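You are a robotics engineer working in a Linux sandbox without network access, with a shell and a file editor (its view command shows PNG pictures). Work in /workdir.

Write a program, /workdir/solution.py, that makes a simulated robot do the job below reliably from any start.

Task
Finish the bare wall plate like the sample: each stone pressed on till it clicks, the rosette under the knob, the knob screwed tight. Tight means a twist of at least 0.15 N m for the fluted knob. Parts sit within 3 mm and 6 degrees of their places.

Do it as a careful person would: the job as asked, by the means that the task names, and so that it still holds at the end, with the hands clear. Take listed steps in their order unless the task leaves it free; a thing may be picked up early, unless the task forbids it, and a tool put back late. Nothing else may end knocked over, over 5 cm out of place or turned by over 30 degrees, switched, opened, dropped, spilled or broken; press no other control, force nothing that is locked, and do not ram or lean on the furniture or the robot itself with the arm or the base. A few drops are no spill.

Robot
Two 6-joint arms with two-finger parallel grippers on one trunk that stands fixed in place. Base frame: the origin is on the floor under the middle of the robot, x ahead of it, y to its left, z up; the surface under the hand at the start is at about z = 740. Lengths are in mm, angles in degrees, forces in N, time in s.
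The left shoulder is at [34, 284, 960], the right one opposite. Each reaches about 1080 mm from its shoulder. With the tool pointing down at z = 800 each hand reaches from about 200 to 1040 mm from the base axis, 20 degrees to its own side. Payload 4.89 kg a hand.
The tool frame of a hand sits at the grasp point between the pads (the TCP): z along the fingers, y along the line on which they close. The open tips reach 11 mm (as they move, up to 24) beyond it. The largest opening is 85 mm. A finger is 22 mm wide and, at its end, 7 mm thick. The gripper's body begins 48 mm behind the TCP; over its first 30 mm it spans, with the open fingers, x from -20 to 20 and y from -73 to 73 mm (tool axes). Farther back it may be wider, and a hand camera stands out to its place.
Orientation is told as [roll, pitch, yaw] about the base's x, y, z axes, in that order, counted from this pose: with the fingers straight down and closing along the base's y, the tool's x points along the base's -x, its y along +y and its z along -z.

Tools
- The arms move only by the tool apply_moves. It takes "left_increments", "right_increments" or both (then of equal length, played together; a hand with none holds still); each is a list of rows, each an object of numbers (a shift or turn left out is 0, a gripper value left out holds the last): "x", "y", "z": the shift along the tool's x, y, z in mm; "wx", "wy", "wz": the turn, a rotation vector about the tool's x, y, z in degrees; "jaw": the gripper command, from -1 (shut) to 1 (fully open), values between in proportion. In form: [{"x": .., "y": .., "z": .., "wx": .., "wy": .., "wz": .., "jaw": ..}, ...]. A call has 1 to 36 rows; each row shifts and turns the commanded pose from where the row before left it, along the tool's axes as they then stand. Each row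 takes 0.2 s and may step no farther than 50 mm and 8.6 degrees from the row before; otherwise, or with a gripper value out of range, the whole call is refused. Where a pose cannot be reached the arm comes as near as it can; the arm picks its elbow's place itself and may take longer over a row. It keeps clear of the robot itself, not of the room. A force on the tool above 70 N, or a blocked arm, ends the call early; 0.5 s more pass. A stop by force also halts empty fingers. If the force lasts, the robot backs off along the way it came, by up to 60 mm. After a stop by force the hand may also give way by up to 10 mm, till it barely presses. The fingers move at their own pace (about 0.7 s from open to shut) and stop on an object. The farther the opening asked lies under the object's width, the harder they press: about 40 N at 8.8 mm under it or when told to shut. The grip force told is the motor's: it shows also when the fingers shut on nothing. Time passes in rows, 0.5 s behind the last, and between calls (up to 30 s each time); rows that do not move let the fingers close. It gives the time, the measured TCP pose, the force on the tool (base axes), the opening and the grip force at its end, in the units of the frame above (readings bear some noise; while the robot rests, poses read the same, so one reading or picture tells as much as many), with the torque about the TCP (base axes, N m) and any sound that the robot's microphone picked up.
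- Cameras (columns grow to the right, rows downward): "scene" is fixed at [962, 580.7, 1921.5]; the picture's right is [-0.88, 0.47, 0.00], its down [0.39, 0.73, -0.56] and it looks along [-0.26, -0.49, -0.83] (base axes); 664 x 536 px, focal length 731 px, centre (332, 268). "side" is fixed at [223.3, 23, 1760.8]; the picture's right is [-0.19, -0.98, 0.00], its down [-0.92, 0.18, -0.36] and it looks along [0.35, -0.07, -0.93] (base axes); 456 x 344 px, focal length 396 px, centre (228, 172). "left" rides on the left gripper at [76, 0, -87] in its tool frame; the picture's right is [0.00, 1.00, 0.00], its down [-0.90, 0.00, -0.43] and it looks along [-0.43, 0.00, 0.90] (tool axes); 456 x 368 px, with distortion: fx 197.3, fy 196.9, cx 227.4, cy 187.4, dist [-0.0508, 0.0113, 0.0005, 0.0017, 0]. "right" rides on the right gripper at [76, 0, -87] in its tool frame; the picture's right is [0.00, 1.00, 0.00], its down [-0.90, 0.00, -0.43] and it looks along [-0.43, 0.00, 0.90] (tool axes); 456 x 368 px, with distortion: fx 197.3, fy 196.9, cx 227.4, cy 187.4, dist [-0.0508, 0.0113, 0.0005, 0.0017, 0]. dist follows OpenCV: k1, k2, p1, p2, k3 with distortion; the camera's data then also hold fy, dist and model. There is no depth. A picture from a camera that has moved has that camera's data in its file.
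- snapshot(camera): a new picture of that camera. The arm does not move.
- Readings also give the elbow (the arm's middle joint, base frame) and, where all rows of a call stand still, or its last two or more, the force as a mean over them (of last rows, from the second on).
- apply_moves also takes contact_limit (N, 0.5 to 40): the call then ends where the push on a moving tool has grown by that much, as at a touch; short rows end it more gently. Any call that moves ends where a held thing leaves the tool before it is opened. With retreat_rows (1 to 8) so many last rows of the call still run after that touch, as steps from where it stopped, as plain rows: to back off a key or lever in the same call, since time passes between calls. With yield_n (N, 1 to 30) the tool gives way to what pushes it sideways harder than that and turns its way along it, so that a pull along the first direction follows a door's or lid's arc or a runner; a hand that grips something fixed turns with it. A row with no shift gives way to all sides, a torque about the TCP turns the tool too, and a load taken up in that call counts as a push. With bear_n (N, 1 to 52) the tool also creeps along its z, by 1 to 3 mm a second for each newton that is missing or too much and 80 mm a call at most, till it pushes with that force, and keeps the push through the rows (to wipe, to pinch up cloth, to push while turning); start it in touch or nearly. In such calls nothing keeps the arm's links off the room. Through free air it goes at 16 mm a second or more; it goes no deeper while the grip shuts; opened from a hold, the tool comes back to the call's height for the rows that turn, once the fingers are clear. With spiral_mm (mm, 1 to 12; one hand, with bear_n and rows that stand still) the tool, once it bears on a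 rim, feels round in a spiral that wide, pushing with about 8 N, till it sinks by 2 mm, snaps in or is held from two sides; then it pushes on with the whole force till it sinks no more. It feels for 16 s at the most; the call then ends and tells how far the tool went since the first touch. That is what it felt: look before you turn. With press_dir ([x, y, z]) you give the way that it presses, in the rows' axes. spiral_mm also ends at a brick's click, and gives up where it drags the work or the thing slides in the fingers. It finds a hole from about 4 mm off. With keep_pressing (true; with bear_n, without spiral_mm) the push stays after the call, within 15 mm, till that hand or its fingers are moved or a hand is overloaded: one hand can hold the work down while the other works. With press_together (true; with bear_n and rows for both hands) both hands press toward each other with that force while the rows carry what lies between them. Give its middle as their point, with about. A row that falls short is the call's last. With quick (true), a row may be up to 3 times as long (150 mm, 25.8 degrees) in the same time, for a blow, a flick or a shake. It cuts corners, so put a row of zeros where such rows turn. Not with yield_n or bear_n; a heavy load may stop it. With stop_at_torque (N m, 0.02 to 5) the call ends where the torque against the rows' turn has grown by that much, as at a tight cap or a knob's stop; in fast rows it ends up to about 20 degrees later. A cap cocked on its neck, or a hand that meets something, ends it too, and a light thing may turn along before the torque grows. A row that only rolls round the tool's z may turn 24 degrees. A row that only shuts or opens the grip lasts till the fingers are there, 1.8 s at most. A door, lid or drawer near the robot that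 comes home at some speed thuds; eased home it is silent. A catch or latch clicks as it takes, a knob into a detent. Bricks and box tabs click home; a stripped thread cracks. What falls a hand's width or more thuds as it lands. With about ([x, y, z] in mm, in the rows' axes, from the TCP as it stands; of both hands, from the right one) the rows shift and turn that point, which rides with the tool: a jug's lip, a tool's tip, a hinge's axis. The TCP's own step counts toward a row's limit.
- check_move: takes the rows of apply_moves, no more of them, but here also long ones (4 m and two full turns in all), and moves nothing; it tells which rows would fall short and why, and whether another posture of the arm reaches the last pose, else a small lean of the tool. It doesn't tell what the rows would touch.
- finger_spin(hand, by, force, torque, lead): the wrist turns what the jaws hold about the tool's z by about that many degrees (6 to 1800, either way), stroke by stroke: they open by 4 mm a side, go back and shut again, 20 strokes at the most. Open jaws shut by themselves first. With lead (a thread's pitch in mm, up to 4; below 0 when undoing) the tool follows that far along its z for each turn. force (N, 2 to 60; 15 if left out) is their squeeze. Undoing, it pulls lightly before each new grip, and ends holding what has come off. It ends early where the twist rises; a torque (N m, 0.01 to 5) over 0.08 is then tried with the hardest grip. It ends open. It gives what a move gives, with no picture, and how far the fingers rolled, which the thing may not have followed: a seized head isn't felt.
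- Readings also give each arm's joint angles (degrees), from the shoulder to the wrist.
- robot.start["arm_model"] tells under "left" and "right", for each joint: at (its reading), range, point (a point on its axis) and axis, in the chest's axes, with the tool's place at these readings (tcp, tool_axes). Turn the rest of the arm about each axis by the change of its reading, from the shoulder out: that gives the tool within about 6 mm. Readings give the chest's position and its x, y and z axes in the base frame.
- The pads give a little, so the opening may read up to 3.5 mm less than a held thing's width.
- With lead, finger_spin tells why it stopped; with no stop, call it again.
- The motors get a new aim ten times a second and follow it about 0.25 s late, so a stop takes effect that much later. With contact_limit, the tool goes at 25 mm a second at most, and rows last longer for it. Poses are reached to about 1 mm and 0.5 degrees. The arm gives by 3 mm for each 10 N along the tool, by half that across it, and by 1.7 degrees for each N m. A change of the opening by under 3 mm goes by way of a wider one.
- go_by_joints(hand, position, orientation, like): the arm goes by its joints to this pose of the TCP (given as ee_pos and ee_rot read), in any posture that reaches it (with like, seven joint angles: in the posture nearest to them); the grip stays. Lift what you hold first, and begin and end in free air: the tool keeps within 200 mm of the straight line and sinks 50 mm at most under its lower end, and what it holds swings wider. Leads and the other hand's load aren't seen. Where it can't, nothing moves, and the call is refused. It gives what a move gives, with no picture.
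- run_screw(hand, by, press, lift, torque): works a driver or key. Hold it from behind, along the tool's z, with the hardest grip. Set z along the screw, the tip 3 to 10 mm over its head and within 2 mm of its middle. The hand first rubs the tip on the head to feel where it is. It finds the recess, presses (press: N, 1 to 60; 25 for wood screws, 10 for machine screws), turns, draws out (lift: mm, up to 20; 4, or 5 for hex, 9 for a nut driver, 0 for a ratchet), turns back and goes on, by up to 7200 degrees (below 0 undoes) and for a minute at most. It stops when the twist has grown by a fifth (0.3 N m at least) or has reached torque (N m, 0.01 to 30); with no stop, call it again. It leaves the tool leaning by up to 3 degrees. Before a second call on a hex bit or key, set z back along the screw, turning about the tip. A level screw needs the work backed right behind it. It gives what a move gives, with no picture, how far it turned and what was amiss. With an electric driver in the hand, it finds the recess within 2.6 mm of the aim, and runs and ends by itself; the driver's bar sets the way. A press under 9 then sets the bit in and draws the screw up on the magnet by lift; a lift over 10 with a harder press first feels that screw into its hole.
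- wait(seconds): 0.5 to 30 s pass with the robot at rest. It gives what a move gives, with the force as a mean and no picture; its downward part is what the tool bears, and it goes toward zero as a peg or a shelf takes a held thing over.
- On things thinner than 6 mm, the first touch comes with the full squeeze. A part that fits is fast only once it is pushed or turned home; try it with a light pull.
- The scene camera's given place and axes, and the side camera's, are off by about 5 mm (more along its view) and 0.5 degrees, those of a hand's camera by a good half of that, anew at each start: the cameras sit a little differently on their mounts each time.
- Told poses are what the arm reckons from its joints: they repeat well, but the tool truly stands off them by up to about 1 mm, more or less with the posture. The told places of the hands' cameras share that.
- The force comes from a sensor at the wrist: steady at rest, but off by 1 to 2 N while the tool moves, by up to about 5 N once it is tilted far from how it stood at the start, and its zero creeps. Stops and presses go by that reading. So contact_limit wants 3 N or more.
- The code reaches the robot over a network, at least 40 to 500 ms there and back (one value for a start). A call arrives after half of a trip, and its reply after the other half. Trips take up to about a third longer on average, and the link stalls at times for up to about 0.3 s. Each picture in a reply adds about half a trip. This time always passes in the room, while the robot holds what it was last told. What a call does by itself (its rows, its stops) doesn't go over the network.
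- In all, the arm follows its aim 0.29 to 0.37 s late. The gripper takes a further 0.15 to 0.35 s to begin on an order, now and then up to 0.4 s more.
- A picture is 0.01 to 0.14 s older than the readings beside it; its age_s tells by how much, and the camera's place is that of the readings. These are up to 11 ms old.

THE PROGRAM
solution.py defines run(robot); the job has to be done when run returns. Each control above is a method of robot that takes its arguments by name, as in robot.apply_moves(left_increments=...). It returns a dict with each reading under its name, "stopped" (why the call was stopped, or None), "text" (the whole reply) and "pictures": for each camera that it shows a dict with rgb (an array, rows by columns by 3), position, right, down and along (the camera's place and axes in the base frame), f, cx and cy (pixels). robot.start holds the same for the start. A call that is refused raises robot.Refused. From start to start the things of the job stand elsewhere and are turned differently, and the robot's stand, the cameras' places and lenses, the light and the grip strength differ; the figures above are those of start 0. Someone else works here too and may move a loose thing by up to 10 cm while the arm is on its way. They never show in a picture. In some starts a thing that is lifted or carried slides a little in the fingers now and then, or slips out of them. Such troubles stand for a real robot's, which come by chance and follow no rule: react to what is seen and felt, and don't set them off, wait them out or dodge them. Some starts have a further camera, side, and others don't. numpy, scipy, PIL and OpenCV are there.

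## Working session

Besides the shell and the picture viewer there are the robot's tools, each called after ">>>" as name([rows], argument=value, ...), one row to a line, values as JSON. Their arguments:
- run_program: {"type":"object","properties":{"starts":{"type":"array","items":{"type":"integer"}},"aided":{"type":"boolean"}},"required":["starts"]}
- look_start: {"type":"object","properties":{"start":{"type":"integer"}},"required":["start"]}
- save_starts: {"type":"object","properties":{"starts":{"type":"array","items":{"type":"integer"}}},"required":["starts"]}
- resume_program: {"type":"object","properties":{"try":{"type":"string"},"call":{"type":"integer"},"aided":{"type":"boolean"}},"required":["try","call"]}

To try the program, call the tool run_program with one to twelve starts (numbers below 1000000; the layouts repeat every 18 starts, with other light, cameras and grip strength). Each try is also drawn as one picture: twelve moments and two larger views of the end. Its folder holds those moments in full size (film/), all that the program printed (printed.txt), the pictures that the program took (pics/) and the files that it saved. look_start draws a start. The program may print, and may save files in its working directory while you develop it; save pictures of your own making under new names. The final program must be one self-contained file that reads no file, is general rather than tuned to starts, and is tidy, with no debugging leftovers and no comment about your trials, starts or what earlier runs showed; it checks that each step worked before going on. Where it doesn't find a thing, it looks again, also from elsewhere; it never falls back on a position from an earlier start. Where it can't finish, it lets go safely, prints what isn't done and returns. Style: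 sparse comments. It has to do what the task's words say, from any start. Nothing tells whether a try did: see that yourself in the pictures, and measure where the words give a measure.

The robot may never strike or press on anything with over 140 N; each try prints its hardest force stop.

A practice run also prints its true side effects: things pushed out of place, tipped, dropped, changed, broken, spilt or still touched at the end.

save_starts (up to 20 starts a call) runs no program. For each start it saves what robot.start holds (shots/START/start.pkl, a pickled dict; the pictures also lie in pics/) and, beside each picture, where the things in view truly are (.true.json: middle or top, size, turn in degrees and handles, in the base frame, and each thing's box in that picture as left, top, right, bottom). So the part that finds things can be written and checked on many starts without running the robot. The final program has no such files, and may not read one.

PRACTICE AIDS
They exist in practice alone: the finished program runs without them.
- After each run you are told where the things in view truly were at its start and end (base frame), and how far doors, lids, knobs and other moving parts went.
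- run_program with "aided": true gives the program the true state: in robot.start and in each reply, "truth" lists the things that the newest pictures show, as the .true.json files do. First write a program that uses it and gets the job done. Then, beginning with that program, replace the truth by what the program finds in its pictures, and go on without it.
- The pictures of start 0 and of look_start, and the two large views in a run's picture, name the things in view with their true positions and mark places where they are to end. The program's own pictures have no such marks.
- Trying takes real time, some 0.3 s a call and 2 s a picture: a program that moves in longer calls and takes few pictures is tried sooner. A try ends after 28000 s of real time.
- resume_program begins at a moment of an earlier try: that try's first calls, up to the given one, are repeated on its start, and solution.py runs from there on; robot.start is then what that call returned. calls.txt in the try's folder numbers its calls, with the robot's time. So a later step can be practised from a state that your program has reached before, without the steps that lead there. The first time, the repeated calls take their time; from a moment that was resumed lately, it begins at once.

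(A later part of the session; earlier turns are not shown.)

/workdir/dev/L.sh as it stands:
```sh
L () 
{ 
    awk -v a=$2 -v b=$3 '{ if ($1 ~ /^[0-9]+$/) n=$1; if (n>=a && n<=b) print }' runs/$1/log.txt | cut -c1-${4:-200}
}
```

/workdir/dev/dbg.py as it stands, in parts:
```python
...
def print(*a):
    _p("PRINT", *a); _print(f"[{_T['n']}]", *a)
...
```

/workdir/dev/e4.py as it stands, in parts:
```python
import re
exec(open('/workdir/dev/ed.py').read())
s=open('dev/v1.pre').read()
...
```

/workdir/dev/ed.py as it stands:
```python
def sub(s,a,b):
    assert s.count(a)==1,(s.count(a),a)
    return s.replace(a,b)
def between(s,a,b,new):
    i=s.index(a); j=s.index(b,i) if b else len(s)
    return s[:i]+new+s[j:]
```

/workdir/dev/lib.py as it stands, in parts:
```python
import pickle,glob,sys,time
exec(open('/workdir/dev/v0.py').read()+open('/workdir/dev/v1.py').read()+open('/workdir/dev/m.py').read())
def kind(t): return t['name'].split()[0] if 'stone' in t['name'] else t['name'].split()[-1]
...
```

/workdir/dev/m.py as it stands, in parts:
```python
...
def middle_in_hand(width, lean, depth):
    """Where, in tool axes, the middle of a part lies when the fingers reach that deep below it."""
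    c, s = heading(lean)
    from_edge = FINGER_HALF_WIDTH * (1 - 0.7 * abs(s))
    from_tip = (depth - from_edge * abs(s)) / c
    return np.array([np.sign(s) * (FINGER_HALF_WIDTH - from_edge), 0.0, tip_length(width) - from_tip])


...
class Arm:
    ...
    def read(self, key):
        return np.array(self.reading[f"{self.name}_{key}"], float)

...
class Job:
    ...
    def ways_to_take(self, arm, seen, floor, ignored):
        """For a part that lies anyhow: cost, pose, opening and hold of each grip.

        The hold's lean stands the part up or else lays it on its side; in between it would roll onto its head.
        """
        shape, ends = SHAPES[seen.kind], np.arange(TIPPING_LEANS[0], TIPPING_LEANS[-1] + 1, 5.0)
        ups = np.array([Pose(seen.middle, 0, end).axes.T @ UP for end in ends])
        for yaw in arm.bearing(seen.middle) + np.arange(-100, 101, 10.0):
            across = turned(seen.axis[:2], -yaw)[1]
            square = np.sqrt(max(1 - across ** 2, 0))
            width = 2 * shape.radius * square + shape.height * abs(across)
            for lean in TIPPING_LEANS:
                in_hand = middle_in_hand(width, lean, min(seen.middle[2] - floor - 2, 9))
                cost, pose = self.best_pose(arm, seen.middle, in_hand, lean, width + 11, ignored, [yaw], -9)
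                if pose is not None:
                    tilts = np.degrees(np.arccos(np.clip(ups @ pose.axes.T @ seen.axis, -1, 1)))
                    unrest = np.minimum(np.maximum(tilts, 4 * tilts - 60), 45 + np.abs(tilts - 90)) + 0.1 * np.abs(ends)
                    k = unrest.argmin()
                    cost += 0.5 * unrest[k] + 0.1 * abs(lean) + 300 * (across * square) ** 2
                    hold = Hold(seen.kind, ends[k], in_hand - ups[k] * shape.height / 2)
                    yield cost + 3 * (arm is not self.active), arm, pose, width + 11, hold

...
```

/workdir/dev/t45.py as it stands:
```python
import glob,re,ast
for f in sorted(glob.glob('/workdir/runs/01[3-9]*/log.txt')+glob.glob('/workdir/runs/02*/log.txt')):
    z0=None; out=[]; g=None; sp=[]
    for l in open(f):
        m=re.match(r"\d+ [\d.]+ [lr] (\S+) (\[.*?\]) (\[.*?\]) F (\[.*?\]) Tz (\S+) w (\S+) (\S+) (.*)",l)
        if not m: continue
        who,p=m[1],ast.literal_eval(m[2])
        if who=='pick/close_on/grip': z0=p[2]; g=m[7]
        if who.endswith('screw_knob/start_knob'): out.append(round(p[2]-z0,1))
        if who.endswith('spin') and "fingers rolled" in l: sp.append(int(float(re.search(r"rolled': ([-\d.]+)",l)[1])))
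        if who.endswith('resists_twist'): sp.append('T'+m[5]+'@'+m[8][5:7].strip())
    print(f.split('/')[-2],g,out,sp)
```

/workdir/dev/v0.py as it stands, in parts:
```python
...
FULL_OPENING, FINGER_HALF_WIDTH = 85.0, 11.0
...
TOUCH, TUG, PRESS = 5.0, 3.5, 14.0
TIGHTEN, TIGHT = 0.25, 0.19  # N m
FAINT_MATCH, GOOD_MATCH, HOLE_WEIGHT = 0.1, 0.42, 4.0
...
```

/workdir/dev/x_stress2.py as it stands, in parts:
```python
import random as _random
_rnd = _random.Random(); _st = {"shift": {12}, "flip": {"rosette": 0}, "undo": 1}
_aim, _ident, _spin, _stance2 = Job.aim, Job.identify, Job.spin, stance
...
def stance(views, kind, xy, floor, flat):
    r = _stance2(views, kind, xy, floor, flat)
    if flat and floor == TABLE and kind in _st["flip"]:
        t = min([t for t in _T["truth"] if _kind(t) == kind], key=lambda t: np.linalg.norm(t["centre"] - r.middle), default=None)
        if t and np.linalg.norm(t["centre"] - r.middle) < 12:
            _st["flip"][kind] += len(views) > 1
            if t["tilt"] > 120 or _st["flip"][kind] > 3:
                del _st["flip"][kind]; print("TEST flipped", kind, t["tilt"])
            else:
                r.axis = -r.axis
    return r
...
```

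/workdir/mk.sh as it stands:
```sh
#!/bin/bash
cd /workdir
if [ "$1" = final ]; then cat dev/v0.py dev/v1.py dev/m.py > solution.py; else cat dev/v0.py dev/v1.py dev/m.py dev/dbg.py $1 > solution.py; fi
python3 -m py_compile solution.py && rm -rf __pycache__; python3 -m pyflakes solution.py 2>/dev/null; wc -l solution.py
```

```bash
cd /workdir; . dev/L.sh; L 024_start108 417 490 400 | grep -E "spin|withstands " | sed -E 's/ F \[[^]]*\]//; s/screw_knob\///' | cut -c1-200; echo; L 024_start106 48 56 220; L 024_start110 455 470 400 | grep -E "spin|withstands " | sed -E 's/ F \[[^]]*\]//; s/screw_knob\///' | cut -c1-200
```

```text
419 873.2 r run_down/_spin2/spin [646.5, -46.3, 794.0] [-0.6, -0.6, 2.9] Tz -0.03 w 35.7 0.1  {'fingers rolled': 720.0, 'strokes': 6}
421 939.4 r back_off/_spin2/spin [646.5, -46.5, 796.8] [0.1, 0.3, 2.0] Tz -0.03 w 36.0 0.1  {'fingers rolled': -720.0, 'strokes': 6}
423 1009.2 r back_off/_spin2/spin [646.5, -46.5, 799.2] [-0.5, -0.5, 2.1] Tz -0.02 w 36.0 0.2  {'fingers rolled': -720.0, 'strokes': 6}
425 1079.3 r back_off/_spin2/spin [646.8, -46.1, 801.4] [-0.3, -0.1, 2.4] Tz -0.02 w 37.1 0.0  {'fingers rolled': -720.0, 'strokes': 6}
427 1147.3 r back_off/_spin2/spin [647.2, -46.2, 803.0] [0.6, -0.3, 172.4] Tz -0.03 w 37.1 0.0  {'fingers rolled': -710.0, 'strokes': 7}
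429 1204.4 r run_down/_spin2/spin [646.4, -46.4, 792.9] [-0.5, 1.0, 2.6] Tz -0.03 w 35.7 0.1  {'fingers rolled': 720.0, 'strokes': 6}
431 1256.4 r run_down/_spin2/spin [645.5, -46.0, 792.2] [0.5, -0.4, 2.7] Tz -0.04 w 35.7 0.0  {'fingers rolled': 720.0, 'strokes': 6}
433 1308.8 r run_down/_spin2/spin [645.4, -46.2, 789.6] [0.3, -0.2, 2.5] Tz -0.05 w 35.7 0.1  {'fingers rolled': 720.0, 'strokes': 6}
435 1336.5 r run_down/_spin2/spin [645.4, -46.4, 788.5] [0.1, 0.1, 32.6] Tz -0.05 w 35.7 0.0 it turns too hard, or the strokes slip, at about 0.23 N m {'fingers rolled': 132.0, 'strokes': 4}
436 1338.5 r run_down/withstands [646.2, -47.1, 788.5] [0.1, 0.1, 2.3] Tz -0.06 w 35.7 0.1  
438 1352.2 r run_down/withstands [645.8, -47.0, 788.5] [-0.1, 0.2, -51.4] Tz 0.1 w 23.5 20.6  
441 1408.5 r run_down/_spin2/spin [644.7, -46.4, 787.9] [0.0, 0.0, -37.3] Tz -0.05 w 35.7 0.1 it turns too hard, or the strokes slip, at about 0.23 N m {'fingers rolled': 389.0, 'strokes': 7}
442 1410.8 r run_down/withstands [645.8, -46.9, 789.1] [0.0, 0.0, 2.3] Tz -0.06 w 35.7 0.1  
444 1424.9 r run_down/withstands [645.9, -47.2, 788.6] [-0.2, -0.1, -51.4] Tz 0.07 w 23.5 20.9  
447 1460.3 r run_down/_spin2/spin [645.3, -46.7, 788.5] [-0.1, 0.0, -44.3] Tz -0.06 w 35.7 0.1 it turns too hard, or the strokes slip, at about 0.21 N m {'fingers rolled': 209.0, 'strokes': 4}
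448 1462.8 r run_down/withstands [646.3, -47.6, 788.3] [0.0, 0.0, 2.4] Tz -0.07 w 35.7 0.0  
450 1477.1 r run_down/withstands [645.6, -47.4, 788.2] [-0.2, -0.2, -51.2] Tz 0.03 w 23.5 20.5  
453 1532.4 r run_down/_spin2/spin [645.0, -47.0, 787.8] [0.0, -0.2, 32.9] Tz -0.07 w 35.7 0.0 the twist at the wrist rose to the torque asked for {'fingers rolled': 311.0, 'strokes': 7}
454 1534.4 r run_down/withstands [646.3, -46.8, 788.6] [0.0, -0.2, 2.2] Tz -0.07 w 35.7 0.0  
456 1547.3 r run_down/withstands [645.8, -47.3, 788.3] [-0.2, 0.0, -51.3] Tz 0.04 w 23.5 20.8  
459 1580.6 r run_down/_spin2/spin [645.4, -46.5, 788.8] [0.1, -0.5, 39.3] Tz -0.06 w 35.7 0.0 the twist at the wrist rose to the torque asked for {'fingers rolled': 132.0, 'strokes': 4}
460 1582.9 r run_down/withstands [646.0, -47.0, 788.3] [-0.2, -0.1, 2.7] Tz -0.07 w 35.7 0.1  
462 1597.2 r run_down/withstands [645.8, -47.7, 788.1] [0.0, 0.1, -51.3] Tz 0.04 w 24.1 20.3  
465 1642.8 r run_down/_spin2/spin [645.4, -47.2, 787.1] [0.0, 0.4, 134.4] Tz -0.06 w 35.7 0.1 the twist at the wrist rose to the torque asked for {'fingers rolled': 216.0, 'strokes': 5}
466 1647.6 r run_down/withstands [645.4, -47.3, 789.0] [-0.2, 0.0, 2.6] Tz -0.05 w 35.7 0.0  
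468 1662.5 r run_down/withstands [645.1, -47.1, 788.9] [-0.1, 0.2, -51.0] Tz 0.11 w 24.1 20.8  
471 1696.2 r run_down/_spin2/spin [645.7, -46.8, 788.7] [-0.1, -0.4, 18.0] Tz -0.07 w 35.7 0.1 the twist at the wrist rose to the torque asked for {'fingers rolled': 132.0, 'strokes': 4}
472 1697.8 r run_down/withstands [645.8, -46.9, 788.7] [0.2, -0.1, 2.3] Tz -0.07 w 35.7 0.0  
474 1711.7 r run_down/withstands [645.6, -47.5, 788.6] [-0.1, -0.2, -51.5] Tz 0.1 w 24.1 20.8  
476 1716.6 r run_down/withstands [646.6, -45.8, 788.8] [0.3, -0.1, 2.6] Tz -0.07 w 30.7 0.1  
478 1729.3 r run_down/withstands [645.5, -46.8, 788.5] [0.0, 0.1, -51.4] Tz 0.09 w 24.1 21.0  
480 1733.8 r run_down/withstands [646.8, -46.4, 788.3] [0.1, 0.1, 2.4] Tz -0.07 w 30.7 0.1  
482 1746.7 r run_down/withstands [646.6, -48.2, 788.0] [-0.1, -0.1, -51.5] Tz 0.13 w 24.1 20.6  
484 1752.1 r run_down/withstands [645.6, -45.0, 788.9] [0.3, 0.0, 2.4] Tz -0.06 w 30.7 0.1  
486 1765.0 r run_down/withstands [645.6, -46.7, 788.5] [-0.1, 0.2, -51.3] Tz 0.1 w 24.1 19.9  

48 78.4 r set_stone/view_plate/travel [723.2, 59.7, 810.9] [-0.1, 0.3, 0.0] F [0.1, 0.1, 0.3] Tz 0.01 w 60.5 0.1  
49 snap right set_stone/view_plate pic 18 
   PLATE 5 moved [-0.21, -0.1, -0.01] err [-0.06, 0.18, -0.13]
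50 80.5 r pick/sight/travel [837.7, -65.2, 813.8] [0.2, 0.3, 2.2] F [-0.1, 0.3, 0.0] Tz 0.0 w 55.7 0.2  
51 snap right fetch/pick/sight pic 19 
   STANCE stance 1 red [839.61, -64.47, 749.0] tilt 0 match 0.65 ([839.0, -64.0, 749.0], 0)
   FIT sight red moved [1.59, 0.31] err [0.71, -0.67] dz 0.0 ([839.0, -64.0, 749.0], 70.0, 0)
52 82.9 r pick/close_on/travel [839.8, -64.4, 810.5] [0.0, 0.0, 2.1] F [-0.1, 0.2, 0.4] Tz 0.04 w 36.7 0.1  
53 85.5 r fetch/pick/close_on [840.0, -64.9, 766.2] [0.0, 0.0, 2.1] F [-0.3, -0.1, 0.2] Tz 0.03 w 36.7 0.0  
54 87.3 r pick/close_on/grip [839.7, -65.0, 765.8] [-0.3, -0.2, 1.7] F [0.2, 0.4, 0.4] Tz 0.04 w 0.0 35.4  
55 89.2 r pick/close_on/grip [839.7, -65.0, 765.9] [-0.3, -0.2, 1.7] F [-0.4, 0.2, 0.2] Tz 0.03 w 36.7 0.0  
PRINT Setback: the fingers did not get hold of the red part.
56 90.2 r recover/rise [839.3, -65.3, 810.7] [0.4, -0.2, 1.7] F [-0.3, 0.3, -0.1] Tz 0.02 w 36.7 0.2  
455 1138.1 r run_down/withstands [651.4, -118.8, 789.2] [0.0, -0.1, -3.0] Tz 0.0 w 30.8 0.0  
457 1153.2 r run_down/withstands [651.4, -118.1, 789.3] [0.0, -0.1, -56.6] Tz 0.13 w 24.0 20.4  
459 1158.0 r run_down/withstands [651.7, -119.1, 790.0] [0.1, -0.1, -2.8] Tz -0.01 w 30.8 0.0  
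461 1172.3 r run_down/withstands [651.6, -118.7, 789.6] [0.0, -0.1, -56.6] Tz 0.16 w 24.0 20.7  
463 1176.6 r run_down/withstands [651.5, -118.7, 789.5] [0.1, -0.1, -3.3] Tz -0.02 w 30.8 0.1  
465 1191.7 r run_down/withstands [651.5, -118.3, 789.4] [0.0, -0.1, -56.9] Tz 0.15 w 24.0 20.8  
```

```bash
cd /workdir; cat > /tmp/e.py <<'E'
exec(open('/workdir/dev/ed.py').read())
s=open('/workdir/dev/m.py').read()
s=sub(s,"    from_edge = FINGER_HALF_WIDTH * (1 - 0.7 * abs(s))\n","    from_edge = min(FINGER_HALF_WIDTH * (1 - 0.7 * abs(s)), depth / (abs(s) + c) + 1)\n")
s=sub(s,"min(seen.middle[2] - floor - 2, 9)","min(seen.middle[2] - floor - 1.2, 9)")
open('/workdir/dev/m.py','w').write(s)
s=open('/workdir/dev/v0.py').read()
s=sub(s,"TIGHTEN, TIGHT = 0.25, 0.19","TIGHTEN, TIGHT = 0.25, 0.17")
open('/workdir/dev/v0.py','w').write(s)
s=open('/workdir/dev/x_stress2.py').read()
s=sub(s,'"undo": 1','"undo": 0')
s=sub(s,'"shift": {12}','"shift": set()')
s=sub(s,'_st["flip"][kind] > 3','_st["flip"][kind] > 6')
open('/workdir/dev/x_stress2.py','w').write(s)
E
python3 /tmp/e.py; ./mk.sh dev/x_stress2.py
```

```text
1683 solution.py
```

>>> run_program(starts=[27,108,106,34], aided=true)

```text
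start 27: the program ran to its end; ended at 782 s after 400 calls; force stops 0; side effects: none; picture: runs/025_start27/film.png
truly, at the start (base frame, mm): bare wall plate middle [704.0, 3.0, 753.0], turned -87.0 degrees; enamel rosette middle [637.0, 265.0, 745.0], turned 63.0 degrees; fluted knob middle [536.0, -120.0, 755.0], turned -156.0 degrees; green stone middle [579.0, 327.0, 749.0], turned -46.0 degrees; green stone middle [805.0, -210.0, 749.0], turned 36.0 degrees; green stone middle [565.0, 248.0, 749.0], turned 94.0 degrees; green stone middle [866.0, -145.0, 749.0], turned 113.0 degrees; red stone middle [762.0, 253.0, 749.0], turned -45.0 degrees; blue stone middle [882.0, 230.0, 749.0], turned -83.0 degrees; red stone middle [446.0, 64.0, 749.0], turned -77.0 degrees; blue stone middle [503.0, 6.0, 749.0], turned -79.0 degrees; red stone middle [568.0, 186.0, 749.0], turned 154.0 degrees; blue stone middle [606.0, -271.0, 749.0], turned -36.0 degrees; red stone middle [684.0, -223.0, 749.0], turned 52.0 degrees; blue stone middle [511.0, -179.0, 749.0], turned -96.0 degrees
truly, at the end (base frame, mm): bare wall plate middle [703.0, 4.0, 753.0], turned -86.0 degrees; enamel rosette middle [703.0, 4.0, 752.0], turned 3.0 degrees; fluted knob middle [703.0, 4.0, 772.0], turned -177.0 degrees; green stone middle [658.0, 1.0, 756.0], turned -41.0 degrees; green stone middle [706.0, -41.0, 756.0], turned 37.0 degrees; green stone middle [700.0, 49.0, 756.0], turned 90.0 degrees; green stone middle [748.0, 7.0, 756.0], turned 74.0 degrees; red stone middle [786.0, 9.0, 756.0], turned -46.0 degrees; blue stone middle [765.0, -51.0, 756.0], turned -59.0 degrees; red stone middle [708.0, -79.0, 756.0], turned 20.0 degrees; blue stone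 middle [641.0, 59.0, 756.0], turned -119.0 degrees; red stone middle [698.0, 87.0, 756.0], turned 69.0 degrees; blue stone middle [648.0, -59.0, 756.0], turned 9.0 degrees; red stone middle [620.0, -1.0, 756.0], turned 56.0 degrees; blue stone middle [758.0, 66.0, 756.0], turned -47.0 degrees
[235] Setback: a rosette part had fallen over.
[265] Setback: a rosette part had fallen over.
[279] TEST flipped rosette 180
[295] Setback: a rosette part had fallen over.
[325] Setback: a rosette part had fallen over.
[400] The plate is finished.
calls 400 real 859

start 108: the program ran to its end; ended at 1276 s after 536 calls; force stops 0; side effects: none; picture: runs/025_start108/film.png
truly, at the start (base frame, mm): bare wall plate middle [647.0, -46.0, 753.0], turned -90.0 degrees; enamel rosette middle [559.0, 147.0, 745.0], turned -144.0 degrees; fluted knob middle [629.0, -347.0, 755.0], turned 160.0 degrees; green stone middle [701.0, 283.0, 749.0], turned 126.0 degrees; green stone middle [777.0, -254.0, 749.0], turned 159.0 degrees; green stone middle [737.0, 112.0, 749.0], turned 178.0 degrees; green stone middle [541.0, -260.0, 749.0], turned 90.0 degrees; red stone middle [760.0, 153.0, 749.0], turned 175.0 degrees; blue stone middle [889.0, 201.0, 749.0], turned -112.0 degrees; red stone middle [442.0, -253.0, 749.0], turned 46.0 degrees; blue stone middle [811.0, -95.0, 749.0], turned -100.0 degrees; red stone middle [518.0, 231.0, 749.0], turned 147.0 degrees; blue stone middle [453.0, 21.0, 749.0], turned 67.0 degrees; red stone middle [638.0, -260.0, 749.0], turned -170.0 degrees; blue stone middle [745.0, -383.0, 749.0], turned -118.0 degrees
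truly, at the end (base frame, mm): bare wall plate middle [646.0, -46.0, 753.0], turned -90.0 degrees; enamel rosette middle [646.0, -46.0, 752.0], turned 157.0 degrees; fluted knob middle [646.0, -46.0, 772.0], turned 137.0 degrees; green stone middle [601.0, -46.0, 756.0], turned 120.0 degrees; green stone middle [691.0, -46.0, 756.0], turned 164.0 degrees; green stone middle [646.0, -1.0, 756.0], turned 167.0 degrees; green stone middle [646.0, -91.0, 756.0], turned 85.0 degrees; red stone middle [729.0, -47.0, 756.0], turned 176.0 degrees; blue stone middle [705.0, 12.0, 756.0], turned -66.0 degrees; red stone middle [563.0, -45.0, 756.0], turned 44.0 degrees; blue stone middle [704.0, -105.0, 756.0], turned -150.0 degrees; red stone middle [647.0, 37.0, 756.0], turned 54.0 degrees; blue stone middle [587.0, -104.0, 756.0], turned 110.0 degrees; red stone middle [646.0, -129.0, 756.0], turned -81.0 degrees; blue stone middle [588.0, 13.0, 756.0], turned -164.0 degrees
[239] Setback: a rosette part had fallen over.
[269] Setback: a rosette part had fallen over.
[299] Setback: a rosette part had fallen over.
[330] Setback: a rosette part had fallen over.
[361] Setback: a rosette part had fallen over.
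[391] Setback: a rosette part had fallen over.
[405] TEST flipped rosette 180
[421] Setback: a rosette part had fallen over.
[452] Setback: a rosette part had fallen over.
[536] The plate is finished.
calls 536 real 1277

start 106: the program ran to its end; ended at 912 s after 443 calls; force stops 0; side effects: none; picture: runs/025_start106/film.png
truly, at the start (base frame, mm): bare wall plate middle [683.0, 104.0, 753.0], turned 92.0 degrees; enamel rosette middle [692.0, 356.0, 745.0], turned -84.0 degrees; fluted knob middle [606.0, -144.0, 755.0], turned 31.0 degrees; green stone middle [471.0, 172.0, 749.0], turned 146.0 degrees; green stone middle [846.0, 7.0, 749.0], turned 21.0 degrees; green stone middle [891.0, 295.0, 749.0], turned 59.0 degrees; green stone middle [725.0, -84.0, 749.0], turned 106.0 degrees; red stone middle [806.0, 364.0, 749.0], turned -109.0 degrees; blue stone middle [792.0, 310.0, 749.0], turned -153.0 degrees; red stone middle [619.0, -62.0, 749.0], turned -165.0 degrees; blue stone middle [569.0, 338.0, 749.0], turned -45.0 degrees; red stone middle [564.0, 422.0, 749.0], turned -165.0 degrees; blue stone middle [748.0, -208.0, 749.0], turned -16.0 degrees; red stone middle [839.0, -64.0, 749.0], turned 70.0 degrees; blue stone middle [599.0, -231.0, 749.0], turned 150.0 degrees
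truly, at the end (base frame, mm): bare wall plate middle [684.0, 108.0, 753.0], turned 90.0 degrees; enamel rosette middle [684.0, 107.0, 752.0], turned -114.0 degrees; fluted knob middle [684.0, 108.0, 772.0], turned 11.0 degrees; green stone middle [639.0, 108.0, 756.0], turned 140.0 degrees; green stone middle [684.0, 153.0, 756.0], turned 17.0 degrees; green stone middle [729.0, 108.0, 756.0], turned 97.0 degrees; green stone middle [685.0, 63.0, 756.0], turned 106.0 degrees; red stone middle [767.0, 109.0, 756.0], turned -113.0 degrees; blue stone middle [742.0, 167.0, 756.0], turned -105.0 degrees; red stone middle [684.0, 191.0, 756.0], turned 109.0 degrees; blue stone middle [625.0, 166.0, 756.0], turned -91.0 degrees; red stone middle [601.0, 107.0, 756.0], turned -165.0 degrees; blue stone middle [743.0, 50.0, 756.0], turned -58.0 degrees; red stone middle [685.0, 25.0, 756.0], turned 155.0 degrees; blue stone middle [626.0, 49.0, 756.0], turned -160.0 degrees
[235] Setback: a rosette part had fallen over.
[267] Setback: a rosette part had fallen over.
[305] Setback: a rosette part had fallen over.
[327] TEST flipped rosette 180
[335] Setback: a rosette part had fallen over.
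[365] Setback: a rosette part had fallen over.
[443] The plate is finished.
calls 443 real 981

start 34: the program ran to its end; ended at 1158 s after 483 calls; force stops 0; side effects: none; picture: runs/025_start34/film.png
truly, at the start (base frame, mm): bare wall plate middle [683.0, 105.0, 753.0], turned 92.0 degrees; enamel rosette middle [692.0, 356.0, 745.0], turned -84.0 degrees; fluted knob middle [607.0, -143.0, 755.0], turned 31.0 degrees; green stone middle [471.0, 172.0, 749.0], turned 146.0 degrees; green stone middle [846.0, 7.0, 749.0], turned 21.0 degrees; green stone middle [891.0, 295.0, 749.0], turned 59.0 degrees; green stone middle [725.0, -84.0, 749.0], turned 106.0 degrees; red stone middle [806.0, 364.0, 749.0], turned -109.0 degrees; blue stone middle [792.0, 311.0, 749.0], turned -153.0 degrees; red stone middle [619.0, -62.0, 749.0], turned -165.0 degrees; blue stone middle [569.0, 338.0, 749.0], turned -45.0 degrees; red stone middle [564.0, 422.0, 749.0], turned -165.0 degrees; blue stone middle [748.0, -208.0, 749.0], turned -16.0 degrees; red stone middle [839.0, -64.0, 749.0], turned 70.0 degrees; blue stone middle [599.0, -230.0, 749.0], turned 150.0 degrees
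truly, at the end (base frame, mm): bare wall plate middle [629.0, 164.0, 753.0], turned 89.0 degrees; enamel rosette middle [629.0, 164.0, 752.0], turned -136.0 degrees; fluted knob middle [629.0, 164.0, 772.0], turned 1.0 degrees; green stone middle [584.0, 164.0, 756.0], turned 144.0 degrees; green stone middle [630.0, 209.0, 756.0], turned 20.0 degrees; green stone middle [674.0, 163.0, 756.0], turned 102.0 degrees; green stone middle [628.0, 119.0, 756.0], turned 106.0 degrees; red stone middle [630.0, 247.0, 756.0], turned 156.0 degrees; blue stone middle [688.0, 222.0, 756.0], turned -110.0 degrees; red stone middle [712.0, 163.0, 756.0], turned -162.0 degrees; blue stone middle [571.0, 223.0, 756.0], turned -89.0 degrees; red stone middle [546.0, 165.0, 756.0], turned -162.0 degrees; blue stone middle [687.0, 105.0, 756.0], turned -59.0 degrees; red stone middle [628.0, 81.0, 756.0], turned 155.0 degrees; blue stone middle [570.0, 106.0, 756.0], turned -161.0 degrees
[17] Setback: the views of the plate do not agree.
[255] Setback: a rosette part had fallen over.
[287] Setback: a rosette part had fallen over.
[301] TEST flipped rosette 180
[318] Setback: a rosette part had fallen over.
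[349] Setback: a rosette part had fallen over.
[409] Setback: the knob did not sit on the thread.
[483] The plate is finished.
calls 483 real 1204
```

```bash
cd /workdir; python3 dev/t45.py | tail -10; cat > solution.py <<'E'
def run(robot):
    print(robot.start["left_ee_pos"])
    r = robot.apply_moves(left_increments=[{}] * 8, bear_n=6, spiral_mm=3)
    print(r["left_ee_pos"], r["left_ee_rot"], r["left_wrist_force"], r["left_gripper_width"], r["stopped"], {k: v for k, v in r.items() if not k.startswith(("left", "right", "chest", "text", "truth", "pictures", "stopped"))})
    r = robot.apply_moves(left_increments=[{"z": -3}, {}])
    print(r["left_ee_pos"], r["left_wrist_force"], r["left_gripper_width"])
    r = robot.apply_moves(left_increments=[{"z": 10}], contact_limit=4)
    print(r["left_ee_pos"], r["left_wrist_force"], r["left_gripper_width"])
    print([(t["name"], t["centre"], t["tilt"]) for t in robot.snapshot(camera="left")["truth"] if "stone" not in t["name"]])
E
```

```text
024_start106 43.4 [24.2, 24.0] [720, -720, -720, -490, 720, 720, 720, 8]
024_start108 20.5 [23.7] [720, -720, -720, -720, -710, 720, 720, 720, 132, 389, 209, 311, 132, 216, 132]
024_start110 20.7 [23.9, 23.7] [720, -720, -170, 720, 720, 720, 131]
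024_start20 31.5 [23.7, 24.3] [720, -720, -170, 720, 720, 720, 31]
024_start27 30.0 [23.9, 23.9] [720, -720, -720, -130, 720, 720, 720, 26]
024_start35 20.8 [24.2, 23.8] [720, -720, -592, -530, 720, 720, 720, 234]
025_start106 43.9 [23.9] [720, 720, 720, 8]
025_start108 20.5 [23.9] [720, 720, 720, 337]
025_start27 31.0 [24.0] [720, 720, 720, 8]
025_start34 25.7 [28.8, 29.4, 29.7, 23.9] [720, 720, 720, 577, 268]
```

>>> resume_program(try="018_start111", call=256, aided=true)

```text
start 111: the program ran to its end; ended at 459 s after 4 calls; force stops 0; side effects: jewel boss is still touched; picture: runs/026_start111/film.png
truly, at the start (base frame, mm): bare wall plate middle [813.0, 113.0, 753.0], turned 1.0 degrees; enamel rosette middle [638.0, 231.0, 745.0], turned 89.0 degrees; fluted knob middle [516.0, -126.0, 755.0], turned 98.0 degrees; green stone middle [654.0, 180.0, 749.0], turned -150.0 degrees; green stone middle [673.0, -77.0, 749.0], turned 169.0 degrees; green stone middle [632.0, -16.0, 749.0], turned -152.0 degrees; green stone middle [734.0, -276.0, 749.0], turned 101.0 degrees; red stone middle [846.0, 290.0, 749.0], turned -50.0 degrees; blue stone middle [788.0, 290.0, 749.0], turned 148.0 degrees; red stone middle [902.0, -137.0, 749.0], turned 0.0 degrees; blue stone middle [963.0, 318.0, 749.0], turned 172.0 degrees; red stone middle [562.0, 224.0, 749.0], turned 167.0 degrees; blue stone middle [872.0, -45.0, 749.0], turned 37.0 degrees; red stone middle [560.0, 54.0, 749.0], turned -113.0 degrees; blue stone middle [826.0, -74.0, 749.0], turned -42.0 degrees
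truly, at the end (base frame, mm): bare wall plate middle [812.0, 114.0, 753.0], turned 1.0 degrees; enamel rosette middle [812.0, 114.0, 752.0], turned 46.0 degrees; fluted knob middle [813.0, 114.0, 778.0], turned 99.0 degrees; green stone middle [811.0, 159.0, 756.0], turned -117.0 degrees; green stone middle [813.0, 69.0, 756.0], turned 115.0 degrees; green stone middle [857.0, 115.0, 756.0], turned -151.0 degrees; green stone middle [767.0, 113.0, 756.0], turned 104.0 degrees; red stone middle [895.0, 115.0, 756.0], turned -46.0 degrees; blue stone middle [870.0, 173.0, 756.0], turned -167.0 degrees; red stone middle [813.0, 31.0, 756.0], turned 87.0 degrees; blue stone middle [872.0, 56.0, 756.0], turned 148.0 degrees; red stone middle [729.0, 113.0, 756.0], turned 163.0 degrees; blue stone middle [753.0, 172.0, 756.0], turned 1.0 degrees; red stone middle [811.0, 197.0, 756.0], turned 154.0 degrees; blue stone middle [754.0, 54.0, 756.0], turned -2.0 degrees
[814.0, 114.1, 798.2]
[812.2, 114.1, 796.3] [-0.3, -0.4, 0.6] [-1.2, 1.2, 1.0] 23.5 stopped in row 8 (left hand): it sank and bears again, or is held from two sides; the commanded pose is now the measured one {'time': 455.2, 'the left tool went since the first touch': [-1.8, 0.2, -1.8]}
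[812.5, 114.2, 799.2] [0.4, 0.3, -1.1] 23.5
[812.4, 114.0, 796.4] [0.1, -0.1, 0.9] 23.5
[('bare wall plate', [812.0, 114.0, 753.0], 0), ('enamel rosette', [812.0, 114.0, 752.0], 0), ('fluted knob', [813.0, 114.0, 778.0], 0)]
```

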